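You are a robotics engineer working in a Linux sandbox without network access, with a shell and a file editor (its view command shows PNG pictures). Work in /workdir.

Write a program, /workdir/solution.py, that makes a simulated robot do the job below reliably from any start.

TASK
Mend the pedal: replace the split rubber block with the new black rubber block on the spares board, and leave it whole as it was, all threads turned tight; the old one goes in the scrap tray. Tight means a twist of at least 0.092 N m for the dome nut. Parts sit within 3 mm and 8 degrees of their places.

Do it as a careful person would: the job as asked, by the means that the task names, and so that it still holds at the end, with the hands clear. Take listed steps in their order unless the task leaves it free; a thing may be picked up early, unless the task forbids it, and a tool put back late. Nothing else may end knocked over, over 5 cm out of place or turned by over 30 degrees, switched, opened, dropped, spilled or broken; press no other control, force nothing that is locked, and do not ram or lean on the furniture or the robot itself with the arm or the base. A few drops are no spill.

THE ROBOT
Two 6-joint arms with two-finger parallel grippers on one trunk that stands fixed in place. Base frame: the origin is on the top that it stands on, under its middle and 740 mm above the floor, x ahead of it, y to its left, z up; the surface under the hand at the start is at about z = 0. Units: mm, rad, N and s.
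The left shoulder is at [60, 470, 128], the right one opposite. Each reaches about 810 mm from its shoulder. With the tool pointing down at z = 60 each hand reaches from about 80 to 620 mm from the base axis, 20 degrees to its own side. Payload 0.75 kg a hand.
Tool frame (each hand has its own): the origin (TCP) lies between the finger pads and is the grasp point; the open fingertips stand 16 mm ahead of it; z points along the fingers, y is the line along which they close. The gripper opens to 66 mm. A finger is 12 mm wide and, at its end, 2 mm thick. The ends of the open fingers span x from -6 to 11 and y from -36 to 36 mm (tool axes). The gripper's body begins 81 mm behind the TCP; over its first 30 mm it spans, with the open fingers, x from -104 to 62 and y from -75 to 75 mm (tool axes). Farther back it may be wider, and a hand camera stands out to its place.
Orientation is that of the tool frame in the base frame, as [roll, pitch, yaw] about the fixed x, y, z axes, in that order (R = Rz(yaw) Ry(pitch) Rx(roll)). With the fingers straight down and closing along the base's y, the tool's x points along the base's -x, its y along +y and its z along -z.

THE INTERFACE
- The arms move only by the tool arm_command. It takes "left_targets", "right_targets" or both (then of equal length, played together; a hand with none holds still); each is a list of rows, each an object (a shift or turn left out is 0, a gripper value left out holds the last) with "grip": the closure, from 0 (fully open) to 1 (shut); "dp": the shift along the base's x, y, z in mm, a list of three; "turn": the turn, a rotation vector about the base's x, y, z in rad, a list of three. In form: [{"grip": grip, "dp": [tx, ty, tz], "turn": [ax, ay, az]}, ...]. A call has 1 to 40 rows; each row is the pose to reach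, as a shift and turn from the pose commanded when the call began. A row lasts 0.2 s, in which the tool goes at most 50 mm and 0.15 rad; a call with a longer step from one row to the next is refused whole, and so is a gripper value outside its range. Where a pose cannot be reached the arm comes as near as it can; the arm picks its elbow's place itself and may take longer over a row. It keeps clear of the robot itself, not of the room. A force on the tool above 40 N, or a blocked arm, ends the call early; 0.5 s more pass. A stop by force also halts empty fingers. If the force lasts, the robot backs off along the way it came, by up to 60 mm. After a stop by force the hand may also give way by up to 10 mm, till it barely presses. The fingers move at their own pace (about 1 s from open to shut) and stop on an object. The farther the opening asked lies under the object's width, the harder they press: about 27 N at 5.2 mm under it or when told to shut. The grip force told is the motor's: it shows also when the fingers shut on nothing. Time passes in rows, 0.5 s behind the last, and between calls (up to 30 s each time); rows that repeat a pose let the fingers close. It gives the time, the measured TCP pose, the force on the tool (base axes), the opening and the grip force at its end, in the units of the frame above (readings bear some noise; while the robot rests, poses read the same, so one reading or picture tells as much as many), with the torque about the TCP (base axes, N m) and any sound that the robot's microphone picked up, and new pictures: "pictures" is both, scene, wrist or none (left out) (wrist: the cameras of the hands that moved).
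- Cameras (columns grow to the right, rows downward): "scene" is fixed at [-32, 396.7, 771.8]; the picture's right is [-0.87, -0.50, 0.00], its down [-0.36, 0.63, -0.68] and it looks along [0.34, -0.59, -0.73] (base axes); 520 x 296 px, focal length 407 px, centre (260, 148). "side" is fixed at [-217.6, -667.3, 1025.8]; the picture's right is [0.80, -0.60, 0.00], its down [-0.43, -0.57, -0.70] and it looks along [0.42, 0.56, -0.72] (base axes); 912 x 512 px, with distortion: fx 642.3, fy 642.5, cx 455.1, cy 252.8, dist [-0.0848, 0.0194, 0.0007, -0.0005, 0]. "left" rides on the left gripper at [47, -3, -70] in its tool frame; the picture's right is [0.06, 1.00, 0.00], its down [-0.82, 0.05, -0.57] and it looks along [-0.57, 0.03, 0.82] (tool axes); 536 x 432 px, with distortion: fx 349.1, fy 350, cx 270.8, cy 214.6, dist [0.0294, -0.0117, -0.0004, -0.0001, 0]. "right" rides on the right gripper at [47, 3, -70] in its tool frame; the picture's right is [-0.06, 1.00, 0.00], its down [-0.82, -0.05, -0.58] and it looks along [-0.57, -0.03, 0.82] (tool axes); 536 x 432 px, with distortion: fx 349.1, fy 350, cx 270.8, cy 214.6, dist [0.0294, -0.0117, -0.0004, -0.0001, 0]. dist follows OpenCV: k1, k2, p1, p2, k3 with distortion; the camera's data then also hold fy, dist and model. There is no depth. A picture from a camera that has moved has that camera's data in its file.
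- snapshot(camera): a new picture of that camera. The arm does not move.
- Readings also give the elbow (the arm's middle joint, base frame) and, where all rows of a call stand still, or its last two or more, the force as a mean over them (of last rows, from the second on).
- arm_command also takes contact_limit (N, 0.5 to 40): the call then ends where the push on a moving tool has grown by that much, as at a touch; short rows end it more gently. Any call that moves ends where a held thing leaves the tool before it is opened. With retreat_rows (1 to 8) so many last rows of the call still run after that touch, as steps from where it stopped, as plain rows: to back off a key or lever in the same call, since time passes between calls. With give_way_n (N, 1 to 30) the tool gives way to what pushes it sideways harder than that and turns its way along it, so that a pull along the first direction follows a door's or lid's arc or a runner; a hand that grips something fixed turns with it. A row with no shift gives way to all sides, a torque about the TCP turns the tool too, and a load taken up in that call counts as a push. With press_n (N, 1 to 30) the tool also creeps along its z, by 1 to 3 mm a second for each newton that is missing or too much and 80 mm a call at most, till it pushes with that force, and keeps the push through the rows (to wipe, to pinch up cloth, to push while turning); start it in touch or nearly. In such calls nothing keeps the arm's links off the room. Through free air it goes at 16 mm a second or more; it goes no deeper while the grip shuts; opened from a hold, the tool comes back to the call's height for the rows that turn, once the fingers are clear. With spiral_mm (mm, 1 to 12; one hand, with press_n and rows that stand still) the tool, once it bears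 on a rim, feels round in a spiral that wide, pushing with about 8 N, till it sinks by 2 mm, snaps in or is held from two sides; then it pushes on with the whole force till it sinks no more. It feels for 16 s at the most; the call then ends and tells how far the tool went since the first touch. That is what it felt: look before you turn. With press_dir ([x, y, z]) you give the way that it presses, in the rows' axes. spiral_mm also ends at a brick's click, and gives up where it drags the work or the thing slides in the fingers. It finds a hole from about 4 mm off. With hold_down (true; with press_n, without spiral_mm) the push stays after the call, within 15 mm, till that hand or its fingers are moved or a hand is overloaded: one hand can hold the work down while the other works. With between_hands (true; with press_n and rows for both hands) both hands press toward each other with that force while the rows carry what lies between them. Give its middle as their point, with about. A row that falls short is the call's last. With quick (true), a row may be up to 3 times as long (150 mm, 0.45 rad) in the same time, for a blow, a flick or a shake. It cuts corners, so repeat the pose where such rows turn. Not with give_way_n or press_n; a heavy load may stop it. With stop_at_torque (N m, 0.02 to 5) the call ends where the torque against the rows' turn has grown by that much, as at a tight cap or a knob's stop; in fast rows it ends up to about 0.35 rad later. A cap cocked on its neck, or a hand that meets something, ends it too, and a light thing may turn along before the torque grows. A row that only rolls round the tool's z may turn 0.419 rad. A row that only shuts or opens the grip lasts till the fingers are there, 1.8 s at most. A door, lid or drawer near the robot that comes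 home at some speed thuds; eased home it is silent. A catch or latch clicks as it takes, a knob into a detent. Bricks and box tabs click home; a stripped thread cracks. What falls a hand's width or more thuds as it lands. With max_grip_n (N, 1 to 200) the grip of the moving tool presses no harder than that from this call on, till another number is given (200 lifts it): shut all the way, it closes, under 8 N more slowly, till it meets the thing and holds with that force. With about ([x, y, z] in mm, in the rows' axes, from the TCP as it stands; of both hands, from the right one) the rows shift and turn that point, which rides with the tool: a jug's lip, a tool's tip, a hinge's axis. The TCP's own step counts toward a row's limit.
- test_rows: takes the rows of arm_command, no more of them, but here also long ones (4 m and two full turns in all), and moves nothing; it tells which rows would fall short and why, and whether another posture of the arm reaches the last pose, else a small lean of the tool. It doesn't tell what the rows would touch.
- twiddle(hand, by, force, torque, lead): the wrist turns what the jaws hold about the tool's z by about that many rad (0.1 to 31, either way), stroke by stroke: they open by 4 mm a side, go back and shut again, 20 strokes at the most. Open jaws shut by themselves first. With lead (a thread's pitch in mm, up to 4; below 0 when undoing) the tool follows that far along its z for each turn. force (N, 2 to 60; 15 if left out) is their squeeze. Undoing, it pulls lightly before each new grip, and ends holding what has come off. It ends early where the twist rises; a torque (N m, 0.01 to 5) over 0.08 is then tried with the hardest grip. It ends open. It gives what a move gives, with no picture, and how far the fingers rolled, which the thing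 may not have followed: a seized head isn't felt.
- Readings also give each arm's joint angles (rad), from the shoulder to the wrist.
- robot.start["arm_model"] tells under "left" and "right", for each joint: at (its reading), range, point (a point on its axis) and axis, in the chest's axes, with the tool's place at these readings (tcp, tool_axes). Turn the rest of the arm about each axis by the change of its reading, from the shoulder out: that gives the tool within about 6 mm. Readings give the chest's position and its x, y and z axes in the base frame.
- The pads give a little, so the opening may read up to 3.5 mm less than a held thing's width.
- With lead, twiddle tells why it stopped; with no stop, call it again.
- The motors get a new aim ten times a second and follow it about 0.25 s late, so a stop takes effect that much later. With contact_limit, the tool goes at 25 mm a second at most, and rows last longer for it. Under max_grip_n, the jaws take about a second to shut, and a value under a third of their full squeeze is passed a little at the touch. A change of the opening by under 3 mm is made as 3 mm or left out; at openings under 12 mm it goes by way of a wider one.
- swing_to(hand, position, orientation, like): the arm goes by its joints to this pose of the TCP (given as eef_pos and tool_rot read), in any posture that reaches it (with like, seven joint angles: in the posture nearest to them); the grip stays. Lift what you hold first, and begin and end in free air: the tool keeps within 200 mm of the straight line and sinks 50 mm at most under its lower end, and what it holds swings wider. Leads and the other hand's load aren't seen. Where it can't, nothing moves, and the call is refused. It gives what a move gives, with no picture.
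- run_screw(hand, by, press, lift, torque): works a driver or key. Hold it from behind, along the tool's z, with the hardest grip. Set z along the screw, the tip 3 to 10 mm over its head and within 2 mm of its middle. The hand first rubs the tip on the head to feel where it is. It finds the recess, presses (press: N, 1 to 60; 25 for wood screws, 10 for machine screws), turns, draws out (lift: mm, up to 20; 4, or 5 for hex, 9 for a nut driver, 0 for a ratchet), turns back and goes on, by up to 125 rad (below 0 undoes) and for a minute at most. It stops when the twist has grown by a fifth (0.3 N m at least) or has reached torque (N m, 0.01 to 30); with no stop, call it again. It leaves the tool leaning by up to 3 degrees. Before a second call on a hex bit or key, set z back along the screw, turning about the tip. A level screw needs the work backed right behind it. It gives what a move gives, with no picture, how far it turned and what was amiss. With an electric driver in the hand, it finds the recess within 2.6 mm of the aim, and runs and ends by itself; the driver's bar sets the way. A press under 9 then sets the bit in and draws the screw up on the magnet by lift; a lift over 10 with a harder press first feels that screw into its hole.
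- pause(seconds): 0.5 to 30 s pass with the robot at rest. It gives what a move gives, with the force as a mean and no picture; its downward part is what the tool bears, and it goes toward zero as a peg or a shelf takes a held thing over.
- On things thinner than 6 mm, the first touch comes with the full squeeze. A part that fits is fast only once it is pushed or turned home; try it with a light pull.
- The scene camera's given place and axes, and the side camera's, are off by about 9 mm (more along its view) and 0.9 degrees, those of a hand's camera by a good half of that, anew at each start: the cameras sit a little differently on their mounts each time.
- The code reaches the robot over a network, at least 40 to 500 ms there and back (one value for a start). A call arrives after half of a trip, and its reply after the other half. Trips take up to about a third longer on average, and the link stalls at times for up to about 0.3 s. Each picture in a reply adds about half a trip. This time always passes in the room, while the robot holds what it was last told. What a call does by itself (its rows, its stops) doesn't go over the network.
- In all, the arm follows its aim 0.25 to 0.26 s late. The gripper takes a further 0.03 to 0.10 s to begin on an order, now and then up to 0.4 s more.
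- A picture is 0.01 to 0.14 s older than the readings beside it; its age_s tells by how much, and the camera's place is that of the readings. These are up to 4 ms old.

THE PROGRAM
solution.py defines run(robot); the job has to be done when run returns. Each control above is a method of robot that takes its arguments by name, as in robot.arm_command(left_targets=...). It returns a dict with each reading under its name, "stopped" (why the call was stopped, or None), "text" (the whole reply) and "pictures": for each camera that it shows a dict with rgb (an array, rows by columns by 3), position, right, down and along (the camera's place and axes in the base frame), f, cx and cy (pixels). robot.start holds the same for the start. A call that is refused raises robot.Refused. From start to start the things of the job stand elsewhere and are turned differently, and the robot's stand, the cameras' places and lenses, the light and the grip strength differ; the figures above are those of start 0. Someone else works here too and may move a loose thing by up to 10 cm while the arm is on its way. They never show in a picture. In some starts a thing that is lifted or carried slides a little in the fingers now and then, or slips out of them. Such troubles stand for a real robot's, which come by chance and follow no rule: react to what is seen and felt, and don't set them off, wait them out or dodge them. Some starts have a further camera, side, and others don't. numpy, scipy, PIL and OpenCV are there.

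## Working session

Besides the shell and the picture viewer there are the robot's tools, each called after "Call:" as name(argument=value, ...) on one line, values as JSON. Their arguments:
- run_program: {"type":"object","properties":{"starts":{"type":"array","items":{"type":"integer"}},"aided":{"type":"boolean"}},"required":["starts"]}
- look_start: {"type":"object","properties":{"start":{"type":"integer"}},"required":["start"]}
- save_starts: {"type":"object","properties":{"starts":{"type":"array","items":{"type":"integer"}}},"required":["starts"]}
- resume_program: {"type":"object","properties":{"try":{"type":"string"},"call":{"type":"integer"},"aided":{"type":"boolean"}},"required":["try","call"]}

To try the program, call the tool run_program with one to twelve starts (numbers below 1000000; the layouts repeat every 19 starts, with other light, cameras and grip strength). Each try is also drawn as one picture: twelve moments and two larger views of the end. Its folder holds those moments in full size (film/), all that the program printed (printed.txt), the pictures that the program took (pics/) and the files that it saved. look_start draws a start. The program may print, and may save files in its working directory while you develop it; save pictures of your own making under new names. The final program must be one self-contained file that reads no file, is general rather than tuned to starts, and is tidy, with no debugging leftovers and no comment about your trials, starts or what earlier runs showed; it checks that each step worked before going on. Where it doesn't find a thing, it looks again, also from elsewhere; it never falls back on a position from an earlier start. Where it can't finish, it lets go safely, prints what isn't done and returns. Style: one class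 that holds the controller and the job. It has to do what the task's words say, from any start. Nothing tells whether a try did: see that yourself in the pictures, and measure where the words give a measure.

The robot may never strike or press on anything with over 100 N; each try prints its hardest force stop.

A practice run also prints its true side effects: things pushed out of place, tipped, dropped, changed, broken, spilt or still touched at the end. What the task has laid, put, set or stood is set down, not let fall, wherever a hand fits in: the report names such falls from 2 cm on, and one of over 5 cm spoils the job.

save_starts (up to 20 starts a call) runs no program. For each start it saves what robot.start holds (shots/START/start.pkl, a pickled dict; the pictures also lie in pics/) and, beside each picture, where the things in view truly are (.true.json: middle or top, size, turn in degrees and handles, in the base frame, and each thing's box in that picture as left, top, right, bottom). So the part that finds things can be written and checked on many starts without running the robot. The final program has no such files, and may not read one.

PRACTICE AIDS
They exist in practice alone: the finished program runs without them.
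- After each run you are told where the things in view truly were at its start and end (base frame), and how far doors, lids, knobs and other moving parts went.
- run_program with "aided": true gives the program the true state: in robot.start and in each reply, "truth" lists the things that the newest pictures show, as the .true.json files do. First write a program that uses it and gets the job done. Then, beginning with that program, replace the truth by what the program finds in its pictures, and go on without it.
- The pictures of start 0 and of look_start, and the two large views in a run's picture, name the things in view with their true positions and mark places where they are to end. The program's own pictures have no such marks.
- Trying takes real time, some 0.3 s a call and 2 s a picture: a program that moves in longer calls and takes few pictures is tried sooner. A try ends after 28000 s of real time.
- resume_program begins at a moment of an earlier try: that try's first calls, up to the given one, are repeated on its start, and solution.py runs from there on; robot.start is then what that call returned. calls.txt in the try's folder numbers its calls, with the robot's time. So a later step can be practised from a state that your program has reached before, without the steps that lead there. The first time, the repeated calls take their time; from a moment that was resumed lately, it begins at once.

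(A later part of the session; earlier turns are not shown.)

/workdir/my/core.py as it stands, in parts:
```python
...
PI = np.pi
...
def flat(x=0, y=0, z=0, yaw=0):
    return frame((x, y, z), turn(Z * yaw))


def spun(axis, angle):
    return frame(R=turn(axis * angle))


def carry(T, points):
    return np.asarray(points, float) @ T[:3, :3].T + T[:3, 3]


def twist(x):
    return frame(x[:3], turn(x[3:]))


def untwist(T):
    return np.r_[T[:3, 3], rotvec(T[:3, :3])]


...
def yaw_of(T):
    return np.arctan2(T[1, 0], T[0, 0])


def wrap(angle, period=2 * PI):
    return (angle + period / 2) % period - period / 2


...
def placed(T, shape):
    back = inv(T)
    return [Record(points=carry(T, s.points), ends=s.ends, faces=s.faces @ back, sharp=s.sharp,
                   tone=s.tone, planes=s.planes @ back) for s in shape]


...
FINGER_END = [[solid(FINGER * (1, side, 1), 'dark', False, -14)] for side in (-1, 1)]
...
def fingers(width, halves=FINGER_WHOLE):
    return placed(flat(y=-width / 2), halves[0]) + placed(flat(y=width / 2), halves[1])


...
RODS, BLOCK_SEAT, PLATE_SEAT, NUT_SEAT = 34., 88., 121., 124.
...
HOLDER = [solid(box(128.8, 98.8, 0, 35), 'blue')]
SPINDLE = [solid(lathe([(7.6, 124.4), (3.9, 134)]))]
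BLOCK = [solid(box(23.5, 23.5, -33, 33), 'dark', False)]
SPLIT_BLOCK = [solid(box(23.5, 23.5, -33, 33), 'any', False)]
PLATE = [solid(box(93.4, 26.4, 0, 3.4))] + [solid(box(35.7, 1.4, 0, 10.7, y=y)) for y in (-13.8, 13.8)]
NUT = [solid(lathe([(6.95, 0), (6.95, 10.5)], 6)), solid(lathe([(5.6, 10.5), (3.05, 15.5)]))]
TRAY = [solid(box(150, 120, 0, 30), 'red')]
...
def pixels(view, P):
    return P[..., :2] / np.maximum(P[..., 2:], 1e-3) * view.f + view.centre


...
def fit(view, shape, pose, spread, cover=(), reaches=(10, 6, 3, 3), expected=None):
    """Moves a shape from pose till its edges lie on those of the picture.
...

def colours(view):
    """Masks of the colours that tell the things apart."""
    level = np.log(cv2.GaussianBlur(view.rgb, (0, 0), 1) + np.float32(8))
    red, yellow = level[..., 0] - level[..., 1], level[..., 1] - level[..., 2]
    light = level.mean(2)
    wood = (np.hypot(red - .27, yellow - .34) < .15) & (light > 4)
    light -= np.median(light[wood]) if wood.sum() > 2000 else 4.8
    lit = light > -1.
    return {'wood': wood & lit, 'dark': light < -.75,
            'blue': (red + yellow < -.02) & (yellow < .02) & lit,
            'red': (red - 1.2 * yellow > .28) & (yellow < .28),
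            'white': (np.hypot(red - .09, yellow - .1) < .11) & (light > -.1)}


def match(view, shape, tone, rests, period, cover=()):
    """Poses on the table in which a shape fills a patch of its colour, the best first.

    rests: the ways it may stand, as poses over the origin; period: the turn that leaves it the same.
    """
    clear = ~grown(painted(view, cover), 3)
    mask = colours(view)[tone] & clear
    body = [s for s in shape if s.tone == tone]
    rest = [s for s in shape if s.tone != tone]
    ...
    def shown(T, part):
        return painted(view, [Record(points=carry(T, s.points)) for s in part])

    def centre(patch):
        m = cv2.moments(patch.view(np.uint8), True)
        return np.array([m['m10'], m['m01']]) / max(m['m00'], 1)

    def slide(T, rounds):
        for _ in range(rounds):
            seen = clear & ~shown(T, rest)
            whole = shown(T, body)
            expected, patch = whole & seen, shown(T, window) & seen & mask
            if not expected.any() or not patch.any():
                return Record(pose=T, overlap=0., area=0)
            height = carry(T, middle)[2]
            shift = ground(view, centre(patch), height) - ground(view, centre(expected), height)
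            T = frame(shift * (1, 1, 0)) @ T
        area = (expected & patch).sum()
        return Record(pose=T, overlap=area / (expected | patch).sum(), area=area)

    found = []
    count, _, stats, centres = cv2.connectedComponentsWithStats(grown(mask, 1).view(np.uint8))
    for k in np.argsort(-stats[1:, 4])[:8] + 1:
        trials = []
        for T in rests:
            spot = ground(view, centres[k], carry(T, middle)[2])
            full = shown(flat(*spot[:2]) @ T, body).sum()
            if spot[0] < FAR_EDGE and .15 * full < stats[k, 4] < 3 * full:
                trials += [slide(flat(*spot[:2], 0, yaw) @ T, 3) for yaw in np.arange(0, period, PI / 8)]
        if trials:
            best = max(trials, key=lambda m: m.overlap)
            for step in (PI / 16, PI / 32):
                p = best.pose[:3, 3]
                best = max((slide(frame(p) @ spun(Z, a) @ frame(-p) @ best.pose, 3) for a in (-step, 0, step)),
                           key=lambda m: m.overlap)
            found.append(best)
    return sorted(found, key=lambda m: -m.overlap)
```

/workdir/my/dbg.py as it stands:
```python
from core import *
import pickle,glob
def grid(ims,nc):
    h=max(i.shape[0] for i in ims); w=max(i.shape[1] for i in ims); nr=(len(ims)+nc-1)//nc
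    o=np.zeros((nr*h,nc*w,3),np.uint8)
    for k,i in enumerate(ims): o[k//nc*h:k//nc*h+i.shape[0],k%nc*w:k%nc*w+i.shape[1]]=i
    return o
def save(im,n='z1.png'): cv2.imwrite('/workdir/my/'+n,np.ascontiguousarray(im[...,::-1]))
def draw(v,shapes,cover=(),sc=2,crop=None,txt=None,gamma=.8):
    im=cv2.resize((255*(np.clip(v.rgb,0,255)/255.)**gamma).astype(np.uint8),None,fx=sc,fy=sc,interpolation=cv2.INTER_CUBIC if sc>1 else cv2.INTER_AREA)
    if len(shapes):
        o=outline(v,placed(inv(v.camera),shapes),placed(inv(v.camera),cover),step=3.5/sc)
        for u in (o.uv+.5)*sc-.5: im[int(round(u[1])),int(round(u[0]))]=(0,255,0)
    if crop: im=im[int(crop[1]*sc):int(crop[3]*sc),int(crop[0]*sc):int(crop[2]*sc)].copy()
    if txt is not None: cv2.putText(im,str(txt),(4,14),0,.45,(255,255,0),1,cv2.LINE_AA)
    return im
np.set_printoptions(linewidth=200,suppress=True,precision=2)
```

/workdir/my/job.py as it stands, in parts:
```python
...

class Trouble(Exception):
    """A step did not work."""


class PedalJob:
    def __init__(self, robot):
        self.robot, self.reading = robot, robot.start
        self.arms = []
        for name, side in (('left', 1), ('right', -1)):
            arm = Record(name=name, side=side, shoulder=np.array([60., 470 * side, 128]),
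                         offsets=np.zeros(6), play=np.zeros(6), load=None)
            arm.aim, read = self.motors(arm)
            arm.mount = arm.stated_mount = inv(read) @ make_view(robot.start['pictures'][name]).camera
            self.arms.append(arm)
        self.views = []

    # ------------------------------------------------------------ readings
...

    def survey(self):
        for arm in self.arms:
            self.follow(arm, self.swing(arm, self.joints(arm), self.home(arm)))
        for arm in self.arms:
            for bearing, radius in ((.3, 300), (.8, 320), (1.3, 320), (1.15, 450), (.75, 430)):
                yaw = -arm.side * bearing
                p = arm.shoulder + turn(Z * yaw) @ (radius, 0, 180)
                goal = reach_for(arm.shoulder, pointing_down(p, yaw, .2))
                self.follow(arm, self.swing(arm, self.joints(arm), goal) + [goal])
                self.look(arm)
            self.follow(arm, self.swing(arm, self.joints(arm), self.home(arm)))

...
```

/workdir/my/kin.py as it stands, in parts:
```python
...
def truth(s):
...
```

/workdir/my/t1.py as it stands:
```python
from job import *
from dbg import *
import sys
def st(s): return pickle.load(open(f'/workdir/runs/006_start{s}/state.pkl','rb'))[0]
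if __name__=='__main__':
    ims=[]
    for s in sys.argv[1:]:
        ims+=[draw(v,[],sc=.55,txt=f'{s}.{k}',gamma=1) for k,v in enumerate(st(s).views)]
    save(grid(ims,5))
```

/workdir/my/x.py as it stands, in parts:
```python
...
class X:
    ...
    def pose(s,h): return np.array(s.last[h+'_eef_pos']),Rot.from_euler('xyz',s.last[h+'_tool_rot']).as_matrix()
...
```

View /workdir/my/z1.png

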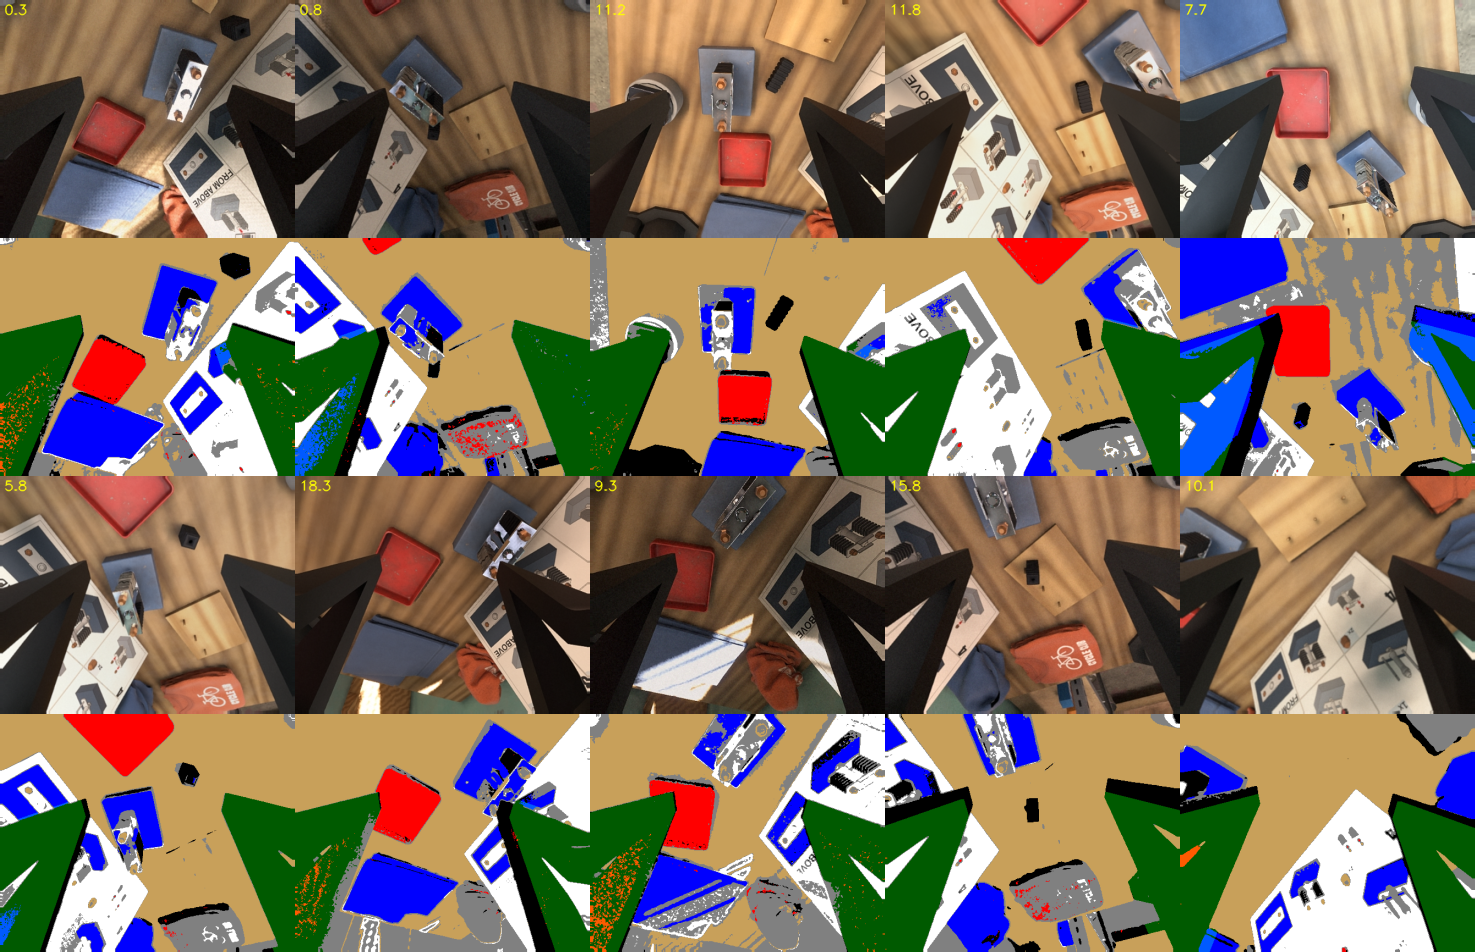

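```bash
cd /workdir/my; python - <<'E'
s=open('core.py').read()
a=s.index("    wood = (np.hypot(red - .27"); b=s.index("def match(")
s=s[:a]+'''    usual = np.array([.27, .34, 4.8])
    samples = np.stack([red, yellow, light], -1)[::6, ::6].reshape(-1, 3)
    for radius in (.18, .13, .1):
        near = samples[(norm(samples[:, :2] - usual[:2], axis=1) < radius) & (samples[:, 2] > 3.9)]
        if len(near) > 300:
            usual = np.median(near, axis=0)
    red, yellow, light = red - usual[0], yellow - usual[1], light - usual[2]
    return {'wood': (np.hypot(red, yellow) < .14) & (light > -.7),
            'dark': light < -.75,
            'blue': (red + yellow < -.56) & (yellow < -.28) & (light > -1),
            'red': (red - 1.2 * yellow > .42) & (yellow < -.06) & (light > -1),
            'white': (np.hypot(red + .18, yellow + .24) < .11) & (light > -.1)}


'''+s[b:]
s=s.replace('''def colours(view):
    """Masks of the colours that tell the things apart."""''','''def colours(view):
    """Masks of the colours that tell the things apart, measured against the table's wood."""''')
open('core.py','w').write(s)

s=open('job.py').read()
s=s.replace("offsets=np.zeros(6), play=np.zeros(6), load=None)","offsets=np.zeros(6), play=np.zeros(6), load=None, finger_fits=[])")
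s=s.replace('''        self.views = []
''','''        self.views, self.pedal_fits = [], []
''')
s=s.replace('''    def survey(self):''','''    # ------------------------------------------------------------ calibration

    def hand_in(self, view):
        return placed(view.camera @ inv(view.arm.mount), fingers(view.width))

    def fit_fingers(self, view):
        """Finds the fingers in a picture, which tells how the camera sits on its hand."""
        arm, shape = view.arm, fingers(view.width, FINGER_END)
        expected, spread = view.camera @ inv(arm.stated_mount), (5, 5, 5, .01, .01, .01)
        starts = [view.camera @ inv(arm.mount)]
        if not arm.finger_fits:
            starts += [expected @ flat(x, y) for x in (-5, 5) for y in (-5, 5)]
        best = max((fit(view, shape, T, spread, reaches=(24, 12, 6, 3, 3), expected=expected) for T in starts),
                   key=lambda f: f.score)
        if best.score > .5:
            arm.finger_fits.append(sighting(view, best, .1, .001))
        return best

    def calibrate(self):
        """Joint offsets and camera mounts that best explain all fits of the fingers and the pedal."""
        def unpack(x):
            return {arm.name: (part[:6], arm.stated_mount @ twist(part[6:]))
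                    for arm, part in zip(self.arms, x[:24].reshape(2, 12))}

        def misfits(x):
            errors, pedal = unpack(x), flat(x[24], x[25], 0, x[26])
            rows = [x[:24] / np.tile(USUAL_ERRORS, 2)]
            for arm in self.arms:
                tool = inv(errors[arm.name][1])
                rows += [s.weight @ untwist(s.back @ tool) for s in arm.finger_fits]
            for s in self.pedal_fits:
                offsets, mount = errors[s.view.arm.name]
                camera = self.tool(s.view.arm, s.view.motors, offsets) @ mount
                rows.append(s.weight @ untwist(s.back @ inv(camera) @ pedal))
            return np.concatenate(rows)

        start = [np.r_[arm.offsets, untwist(inv(arm.stated_mount) @ arm.mount)] for arm in self.arms]
        start.append(np.r_[self.pedal[:2, 3], yaw_of(self.pedal)])
        result = least_squares(misfits, np.concatenate(start), loss='soft_l1', f_scale=2., max_nfev=30,
                               x_scale=np.r_[USUAL_ERRORS, USUAL_ERRORS, 5, 5, .02])
        for arm in self.arms:
            arm.offsets, arm.mount = unpack(result.x)[arm.name]
        self.pedal = flat(result.x[24], result.x[25], 0, result.x[26])
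        for view in self.views:
            view.camera = self.tool(view.arm, view.motors) @ view.arm.mount
        return norm(result.fun[len(result.fun) - 6 * len(self.pedal_fits):].reshape(-1, 6), axis=1)

    def survey(self):''')
s=s.replace('''

class Trouble''','''
USUAL_ERRORS = np.array([.03, .02, .02, .04, .03, .03, 4, 4, 4, .008, .008, .008])


def sighting(view, found, shift, angle):
    """A fit as a measurement in its camera's frame, no surer than that shift and angle."""
    spread = inv(found.info + np.eye(6) * 1e-4) + np.diag([shift ** 2] * 3 + [angle ** 2] * 3)
    return Record(view=view, back=inv(found.pose) @ view.camera, weight=np.linalg.cholesky(inv(spread)).T)


class Trouble''')
s=s.replace("self.views, self.pedal_fits = [], []","self.views, self.pedal_fits, self.pedal = [], [], flat()")
open('job.py','w').write(s)
E
cat > t4.py <<'E'
from t1 import *
import time
from kin import truth
def full():
    return HOLDER+SPINDLE+placed(flat(z=PLATE_SEAT),PLATE)+sum([placed(flat(x,z=NUT_SEAT),NUT)+placed(flat(x,z=BLOCK_SEAT),SPLIT_BLOCK) for x in(-RODS,RODS)],[])
if __name__=='__main__':
  for s in (0,2,5,7,9,10,11,15,16,18):
    j=st(s); j.pedal_fits=[]; j.pedal=flat(); t=time.time()
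    for a in j.arms: a.finger_fits=[]
    sc=[j.fit_fingers(v).score for v in j.views]; j.calibrate()
    print(s,'fingers',np.array(sc),[untwist(inv(a.stated_mount)@a.mount)[:3].round(1) for a in j.arms],round(time.time()-t,1))
    H=[t for t in truth(s) if t['name']=='pedal holder'][0]; c=[]; t=time.time()
    for k,v in enumerate(j.views):
        for m in match(v,full(),'blue',[flat()],PI,j.hand_in(v))[:3]:
            if m.overlap>.4:
                f=fit(v,full(),m.pose,(30,30,20,.06,.06,.15),j.hand_in(v),(12,6,3,3))
                c.append((round(m.overlap,2),round(f.score,2),k,int(m.area),int(norm(m.pose[:2,3]-H['centre'][:2])),int(np.degrees(wrap(yaw_of(m.pose)-np.radians(H['yaw']),PI)))))
    print('  ',[tuple(float(x) if x<1 and x>0 else int(x) for x in q) for q in sorted(c,key=lambda q:-q[0]*q[1])[:7]],round(time.time()-t,1))
E
python t4.py
```

```text
0 fingers [0.9  0.9  0.91 0.66 0.56 0.93 0.92 0.86 0.84 0.77] [array([-0.,  0.,  0.]), array([-0.,  0., -0.])] 0.2
   [(0.88, 0.72, 4, 5382, 15, -3), (0.89, 0.71, 9, 4878, 0, -3), (0.87, 0.67, 3, 7623, 4, -3), (0.81, 0.68, 8, 6977, 3, -3), (0.79, 0.66, 2, 5015, 11, -3), (0.8, 0.64, 1, 4682, 16, 1), (0.95, 0.5, 7, 1643, 369, 75)] 1.3
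2 fingers [0.93 0.91 0.89 0.85 0.84 0.83 0.88 0.85 0.87 0.84] [array([-0., -0., -0.]), array([-0.,  0.,  0.])] 0.2
   [(0.91, 0.68, 3, 7612, 13, 0), (0.87, 0.7, 8, 7480, 21, -5), (0.85, 0.68, 7, 4030, 29, -5), (0.85, 0.63, 6, 6102, 28, -5), (0.86, 0.61, 4, 2064, 29, 0), (0.85, 0.58, 9, 2821, 383, 28), (0.81, 0.58, 2, 5743, 23, -5)] 1.1
5 fingers [0.91 0.95 0.89 0.92 0.9  0.9  0.91 0.9  0.9  0.83] [array([ 0., -0., -0.]), array([-0., -0.,  0.])] 0.2
   [(0.89, 0.73, 4, 7061, 10, 3), (0.8, 0.7, 1, 5748, 6, 3), (0.78, 0.7, 3, 8230, 7, 3), (0.79, 0.63, 8, 5656, 16, 3), (0.88, 0.56, 1, 1326, 400, 43), (0.81, 0.55, 6, 4490, 26, -1), (0.89, 0.48, 1, 2042, 384, -74)] 1.3
7 fingers [0.91 0.74 0.68 0.76 0.69 0.91 0.07 0.05 0.09 0.14] [array([-0., -0., -0.]), array([-0.,  0.,  0.])] 0.2
   [(0.84, 0.67, 2, 7513, 9, 0), (0.85, 0.65, 3, 1826, 21, 83), (0.78, 0.68, 1, 7949, 5, 0), (0.78, 0.68, 1, 7969, 5, 0), (0.75, 0.65, 7, 4786, 24, -6), (0.73, 0.3, 2, 5191, 390, 72), (0.68, 0.32, 3, 1073, 420, 50)] 1.1
9 fingers [0.91 0.85 0.92 0.87 0.87 0.78 0.66 0.82 0.84 0.24] [array([-0.,  0.,  0.]), array([ 0.,  0., -0.])] 0.2
   [(0.94, 0.68, 9, 4189, 17, -3), (0.88, 0.72, 2, 6415, 13, 1), (0.86, 0.71, 3, 7207, 15, 1), (0.84, 0.71, 3, 7097, 14, 1), (0.71, 0.78, 1, 1983, 23, -3), (0.89, 0.61, 8, 7588, 9, 1), (0.85, 0.61, 7, 5326, 4, 1)] 1.5
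10 fingers [0.89 0.77 0.88 0.74 0.87 0.91 0.83 0.87 0.87 0.78] [array([0., 0., 0.]), array([-0.,  0.,  0.])] 0.2
   [(0.97, 0.61, 4, 3321, 46, -89), (0.91, 0.57, 2, 7379, 16, 0), (0.85, 0.61, 8, 8531, 13, -5), (0.8, 0.59, 7, 5324, 18, -5), (0.95, 0.49, 9, 4640, 428, 79), (0.86, 0.49, 3, 5174, 18, 0), (0.86, 0.47, 7, 7106, 393, 73)] 1.4
11 fingers [0.9  0.92 0.79 0.89 0.91 0.94 0.9  0.92 0.9  0.91] [array([ 0., -0.,  0.]), array([-0., -0.,  0.])] 0.2
   [(0.98, 0.72, 2, 1183, 367, 47), (0.84, 0.74, 1, 9375, 20, 2), (0.88, 0.69, 2, 7781, 34, 2), (0.92, 0.62, 8, 8766, 10, 2), (0.88, 0.61, 7, 5969, 14, 2), (0.96, 0.39, 9, 5164, 449, 76), (0.75, 0.36, 1, 3213, 418, -13)] 1.2
15 fingers [0.88 0.92 0.93 0.91 0.83 0.84 0.91 0.85 0.88 0.76] [array([-0., -0.,  0.]), array([-0.,  0.,  0.])] 0.2
   [(0.82, 0.62, 3, 6328, 23, 0), (0.87, 0.58, 6, 5593, 13, 0), (0.77, 0.61, 2, 4717, 15, 5), (0.73, 0.62, 8, 4594, 15, -5), (0.91, 0.45, 6, 6733, 407, -79), (0.68, 0.56, 7, 5032, 12, 5), (0.62, 0.55, 5, 2404, 12, 16)] 1.3
16 fingers [0.91 0.91 0.83 0.85 0.91 0.93 0.9  0.89 0.87 0.9 ] [array([ 0., -0.,  0.]), array([-0.,  0., -0.])] 0.2
   [(0.87, 0.7, 1, 7991, 34, -3), (0.8, 0.68, 8, 5822, 19, -3), (0.82, 0.58, 7, 5089, 22, 1), (0.86, 0.49, 2, 8397, 34, -3), (0.76, 0.31, 1, 1297, 513, 46), (0.75, 0.3, 9, 7618, 470, 35), (0.61, 0.36, 4, 1887, 304, 29)] 1.2
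18 fingers [0.93 0.77 0.67 0.69 0.7  0.84 0.78 0.79 0.85 0.72] [array([ 0., -0., -0.]), array([-0.,  0.,  0.])] 0.2
   [(0.82, 0.74, 4, 7589, 27, -3), (0.85, 0.68, 3, 8809, 25, -3), (0.79, 0.69, 1, 5269, 34, -3), (0.8, 0.52, 6, 5078, 9, -3), (0.78, 0.52, 8, 6283, 5, -3), (0.74, 0.42, 1, 1171, 332, -87), (0.62, 0.49, 4, 5795, 26, 13)] 1.3
```

```bash
cd /workdir/my; python - <<'E'
s=open('job.py').read()
s=s.replace('''        start.append(np.r_[self.pedal[:2, 3], yaw_of(self.pedal)])
        result = least_squares(misfits, np.concatenate(start), loss='soft_l1', f_scale=2., max_nfev=30,
                               x_scale=np.r_[USUAL_ERRORS, USUAL_ERRORS, 5, 5, .02])
        for arm in self.arms:
            arm.offsets, arm.mount = unpack(result.x)[arm.name]
        self.pedal = flat(result.x[24], result.x[25], 0, result.x[26])
''','''        start = np.r_[start[0], start[1], self.pedal[:2, 3], yaw_of(self.pedal)]
        scale = np.r_[USUAL_ERRORS, USUAL_ERRORS, 10, 10, .03]
        result = least_squares(lambda step: misfits(start + step * scale), np.zeros(27), loss='soft_l1',
                               f_scale=2., max_nfev=25, ftol=1e-4)
        x = start + result.x * scale
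        for arm in self.arms:
            arm.offsets, arm.mount = unpack(x)[arm.name]
        self.pedal = flat(x[24], x[25], 0, x[26])
''')
s=s.replace('''            arm.finger_fits.append(sighting(view, best, .1, .001))
''','''            arm.finger_fits.append(sighting(view, best, .1, .001))
            self.calibrate()
''')
open('job.py','w').write(s)
s=open('core.py').read()
s=s.replace('''                return Record(pose=T, overlap=0., area=0)''','''                return Record(pose=T, overlap=0., share=0.)''')
s=s.replace('''        area = (expected & patch).sum()
        return Record(pose=T, overlap=area / (expected | patch).sum(), area=area)
''','''        return Record(pose=T, overlap=(expected & patch).sum() / (expected | patch).sum(),
                      share=expected.sum() / full_area(T))
''')
s=s.replace('''    def centre(patch):''','''    def full_area(T):
        uv = pixels(view, carry(inv(view.camera) @ T, points))
        return cv2.contourArea(cv2.convexHull(uv.astype(np.float32))) + 1

    def centre(patch):''')
s=s.replace('''            whole = shown(T, body)
            expected, patch = whole & seen, shown(T, window) & seen & mask''','''            expected, patch = shown(T, body) & seen, shown(T, window) & seen & mask''')
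s=s.replace("full = shown(flat(*spot[:2]) @ T, body).sum()","full = full_area(flat(*spot[:2]) @ T)")
s=s.replace("    return sorted(found, key=lambda m: -m.overlap)","    return sorted((m for m in found if m.share > .3), key=lambda m: -m.overlap)")
open('core.py','w').write(s)
E
cat > t4.py <<'E'
from t1 import *
import time,re
def full():
    return HOLDER+SPINDLE+placed(flat(z=PLATE_SEAT),PLATE)+sum([placed(flat(x,z=NUT_SEAT),NUT)+placed(flat(x,z=BLOCK_SEAT),SPLIT_BLOCK) for x in(-RODS,RODS)],[])
from kin import truth
TR={7:(262,-76,-108),10:(229,-129,-77),11:(219,-108,-76),16:(196,-78,-78)}
def show(c): return ' '.join(f'({a:.2f} {b:.2f} v{k} {d}mm {y}d)' for a,b,k,d,y in sorted(c,key=lambda q:-q[0])[:7])
if __name__=='__main__':
  for s in (0,2,5,7,9,10,11,15,16,18):
    j=st(s); j.pedal_fits=[]; j.pedal=flat(); t=time.time()
    for a in j.arms: a.finger_fits=[]
    sc=[j.fit_fingers(v).score for v in j.views]
    print(s,'fingers',round(min(sc),2),[untwist(inv(a.stated_mount)@a.mount)[:3].round(1) for a in j.arms],round(time.time()-t,1))
    pickle.dump(j,open(f'/tmp/j{s}.pkl','wb'))
    T=truth(s); H=[t for t in T if t['name']=='pedal holder'][0]; B=[t for t in T if t['name']=='black rubber block' and t['centre'][2]<60][0]
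    R=dict(centre=TR[s][:2],yaw=TR[s][2]) if s in TR else [t for t in T if t['name']=='scrap tray'][0]
    for name,shape,tone,rests,per,G in(('H',full(),'blue',[flat()],PI,H),('T',TRAY,'red',[flat()],PI,R),('B',BLOCK,'dark',[flat(z=39),flat(z=12)@spun(Y,PI/2)],PI,B)):
        c=[]
        for k,v in enumerate(j.views):
            for m in match(v,shape,tone,rests,per,j.hand_in(v))[:3]:
                c.append((m.overlap,m.share,k,int(norm(m.pose[:2,3]-G['centre'][:2])),int(np.degrees(wrap(yaw_of(m.pose)-np.radians(G['yaw']),PI)))))
        print('  ',name,show(c))
E
python t4.py
```

```text
0 fingers 0.77 [array([-4.4, -2.8,  8.7]), array([-2.4, -0. , -6.4])] 0.6
   H (0.97 0.34 v9 386mm 75d) (0.89 0.48 v9 3mm -3d) (0.86 0.43 v4 13mm -3d) (0.84 0.67 v3 8mm -3d) (0.83 0.73 v8 9mm 1d) (0.80 0.52 v1 16mm 1d) (0.76 0.69 v7 10mm 1d)
   T (0.94 1.01 v6 7mm 1d) (0.91 0.70 v5 18mm -88d) (0.87 1.01 v3 16mm -3d) (0.77 0.94 v7 3mm -3d) (0.75 1.02 v2 22mm 1d)
   B (0.97 0.31 v6 235mm -51d) (0.88 1.04 v3 9mm -11d) (0.82 1.06 v1 13mm -11d) (0.81 0.77 v2 601mm -51d) (0.76 0.95 v3 203mm 55d) (0.76 0.94 v3 203mm 55d) (0.75 0.39 v6 52mm 33d)
2 fingers 0.83 [array([-1.2, -1.6, -1. ]), array([-0. ,  2.7,  2.3])] 0.5
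   H (0.91 0.76 v3 14mm 0d) (0.87 0.68 v8 26mm -5d) (0.85 0.54 v7 35mm -5d) (0.83 0.82 v6 34mm -5d) (0.82 0.83 v2 24mm -5d) (0.81 0.65 v9 33mm -5d) (0.76 0.43 v1 25mm 0d)
   T (0.93 0.82 v5 29mm -5d) (0.93 0.86 v3 23mm 0d) (0.92 1.01 v6 22mm 0d) (0.89 0.96 v7 23mm -5d) (0.81 1.01 v2 21mm 0d) (0.17 1.03 v8 758mm -11d)
   B (0.95 0.48 v6 272mm 29d) (0.89 1.08 v7 46mm -88d) (0.88 1.05 v2 15mm -88d) (0.86 0.83 v8 317mm 63d) (0.84 1.06 v8 37mm -88d) (0.81 0.67 v3 321mm -43d) (0.81 0.32 v8 227mm -60d)
5 fingers 0.83 [array([ 2.6, -0.8, -5. ]), array([-2.7, -0.3,  0.4])] 0.5
   H (0.91 0.66 v4 6mm 3d) (0.89 0.43 v1 380mm -74d) (0.82 0.81 v6 26mm 3d) (0.82 0.76 v1 5mm 3d) (0.81 0.43 v9 368mm -74d) (0.80 0.69 v3 5mm 3d) (0.80 0.45 v7 359mm -74d)
   T (0.97 0.44 v8 12mm 0d) (0.95 0.84 v6 14mm 0d) (0.94 0.78 v9 10mm 0d) (0.91 1.02 v3 4mm 0d) (0.86 0.81 v7 15mm 0d) (0.85 1.02 v2 8mm 0d)
   B (0.89 0.78 v4 8mm 8d) (0.80 1.06 v7 14mm 13d) (0.72 0.60 v3 279mm 53d) (0.72 1.05 v3 3mm 8d) (0.71 1.05 v8 9mm 19d) (0.71 1.09 v7 222mm 2d) (0.61 1.05 v1 173mm -59d)
7 fingers 0.86 [array([ -4.7,  -0.1, -11.6]), array([-8.5,  7.5, -2. ])] 0.6
   H (0.90 0.71 v2 15mm 0d) (0.81 0.69 v1 16mm 0d) (0.78 0.46 v7 398mm -22d) (0.76 0.58 v8 9mm 0d) (0.76 0.77 v7 13mm -6d) (0.75 0.49 v9 465mm -22d) (0.73 0.87 v2 394mm 72d)
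   T (0.98 0.61 v9 12mm 1d) (0.97 0.40 v4 10mm -88d) (0.97 0.51 v8 12mm 1d) (0.94 0.68 v6 11mm 1d) (0.93 0.90 v3 15mm -4d) (0.91 0.86 v7 13mm 1d) (0.83 1.01 v2 21mm 1d)
   B (0.86 0.67 v2 24mm -20d) (0.86 1.04 v6 13mm 80d) (0.85 1.06 v3 11mm 80d) (0.85 1.06 v7 23mm -65d) (0.84 0.75 v8 375mm -54d) (0.81 1.06 v8 16mm -59d) (0.75 1.06 v1 16mm -82d)
9 fingers 0.53 [array([-1.1,  1. , -3.2]), array([ 2.5, -3.1, -7.1])] 0.5
   H (0.95 0.47 v9 13mm -3d) (0.91 0.46 v1 430mm 52d) (0.90 0.77 v8 6mm 1d) (0.90 0.68 v2 10mm 1d) (0.88 0.46 v3 13mm 1d) (0.88 0.56 v4 17mm 1d) (0.88 0.46 v3 13mm 1d)
   T (0.97 0.37 v9 10mm 0d) (0.97 0.81 v6 10mm 0d) (0.91 1.01 v7 11mm 0d) (0.90 0.71 v3 12mm 0d) (0.86 1.02 v2 9mm 0d) (0.19 1.03 v8 685mm -22d)
   B (0.94 1.05 v1 16mm 6d) (0.93 0.60 v7 16mm 73d) (0.92 1.08 v8 28mm 85d) (0.81 0.93 v8 376mm -77d) (0.79 1.03 v2 31mm 85d) (0.77 0.83 v2 740mm 17d) (0.76 1.05 v0 10mm 6d)
10 fingers 0.74 [array([1.9, 3.1, 0.1]), array([-0.5,  3.8, -1.1])] 0.5
   H (0.92 0.75 v2 17mm 0d) (0.91 0.41 v1 509mm -67d) (0.90 0.70 v8 12mm -5d) (0.87 0.35 v1 29mm 0d) (0.85 0.33 v7 394mm 73d) (0.83 0.33 v4 510mm -61d) (0.80 0.76 v7 19mm -5d)
   T (0.95 0.85 v3 22mm -1d) (0.93 0.96 v7 16mm -1d) (0.92 1.02 v2 20mm 3d) (0.92 0.83 v6 13mm -1d)
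   B (0.89 0.61 v8 207mm 85d) (0.81 1.02 v3 530mm -77d) (0.78 1.06 v7 28mm 0d) (0.73 0.74 v1 220mm -60d) (0.73 0.49 v8 535mm 62d) (0.72 0.62 v2 679mm 12d) (0.72 0.60 v7 210mm 17d)
11 fingers 0.79 [array([-0.1, -5.9,  0.7]), array([ 0.2, -0.9,  0.8])] 0.5
   H (0.92 0.65 v8 10mm 2d) (0.86 0.78 v7 13mm 2d) (0.86 0.72 v2 40mm 2d) (0.85 0.49 v1 408mm -13d) (0.80 0.72 v1 28mm 2d) (0.78 0.46 v7 409mm 76d) (0.67 0.77 v2 384mm -8d)
   T (0.96 0.79 v6 10mm 2d) (0.93 1.01 v7 8mm 2d) (0.84 1.01 v3 39mm 2d) (0.76 1.02 v2 53mm 2d)
   B (0.86 1.05 v2 43mm -89d) (0.86 0.34 v8 613mm 68d) (0.85 1.05 v1 33mm -89d) (0.83 1.05 v8 9mm -89d) (0.81 0.92 v8 622mm 17d) (0.80 1.08 v7 31mm -89d) (0.70 1.05 v3 225mm -89d)
15 fingers 0.76 [array([-1.5,  4.1,  3.4]), array([-2.2,  6.5,  1.1])] 0.5
   H (0.90 0.32 v6 409mm -79d) (0.88 0.69 v6 15mm 0d) (0.84 0.45 v9 12mm 0d) (0.82 0.73 v3 26mm 0d) (0.80 0.56 v7 19mm -5d) (0.78 0.80 v2 19mm 5d) (0.76 0.30 v8 11mm -5d)
   T (0.97 0.78 v6 14mm 0d) (0.95 0.57 v5 11mm 0d) (0.91 0.74 v2 52mm 5d) (0.86 1.02 v3 51mm 5d) (0.83 0.45 v7 14mm -5d)
   B (0.86 1.04 v3 20mm -88d) (0.86 1.01 v1 29mm -88d) (0.85 0.87 v8 347mm 85d) (0.84 1.05 v2 17mm -88d) (0.83 1.06 v8 15mm 85d) (0.82 1.07 v7 21mm 80d) (0.77 1.03 v6 19mm 24d)
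16 fingers 0.83 [array([ 1.1, -2.6,  4.3]), array([ 0.1, -3.3,  4.5])] 0.6
   H (0.87 0.68 v2 31mm -3d) (0.85 0.45 v1 28mm -3d) (0.80 0.78 v7 25mm -3d) (0.79 0.62 v8 22mm -3d) (0.78 0.46 v7 398mm 29d) (0.76 0.40 v9 468mm 35d) (0.66 0.58 v8 374mm 35d)
   T (0.94 1.02 v7 20mm 0d) (0.92 0.33 v9 18mm 0d) (0.91 0.38 v8 14mm 0d) (0.91 0.94 v3 33mm -6d) (0.88 0.74 v6 21mm 0d) (0.79 1.02 v2 37mm 0d)
   B (0.94 0.44 v1 288mm 6d) (0.89 0.80 v3 449mm -49d) (0.84 1.05 v1 15mm 85d) (0.79 0.92 v3 350mm -55d) (0.75 1.06 v0 21mm -83d) (0.72 0.44 v5 510mm 56d) (0.72 1.08 v7 193mm -61d)
18 fingers 0.72 [array([  3.5,   2.7, -13.2]), array([-2.2,  3.8, -6.2])] 0.6
   H (0.90 0.69 v3 27mm -3d) (0.90 0.65 v4 27mm -3d) (0.90 0.35 v1 386mm 13d) (0.89 0.68 v8 6mm -3d) (0.81 0.68 v1 29mm -3d) (0.81 0.77 v6 14mm -3d) (0.76 0.59 v7 11mm -14d)
   T (0.94 0.91 v7 6mm -3d) (0.90 0.82 v6 6mm -3d) (0.89 0.86 v3 35mm -3d) (0.81 0.38 v9 1mm -9d) (0.76 1.02 v2 46mm 1d) (0.09 1.03 v8 666mm 69d)
   B (0.89 1.06 v1 25mm -6d) (0.87 0.60 v8 316mm 37d) (0.85 1.04 v0 29mm -23d) (0.81 1.08 v7 21mm 9d) (0.81 1.09 v7 21mm 9d) (0.81 1.07 v8 11mm -57d) (0.80 0.40 v0 458mm -23d)
```

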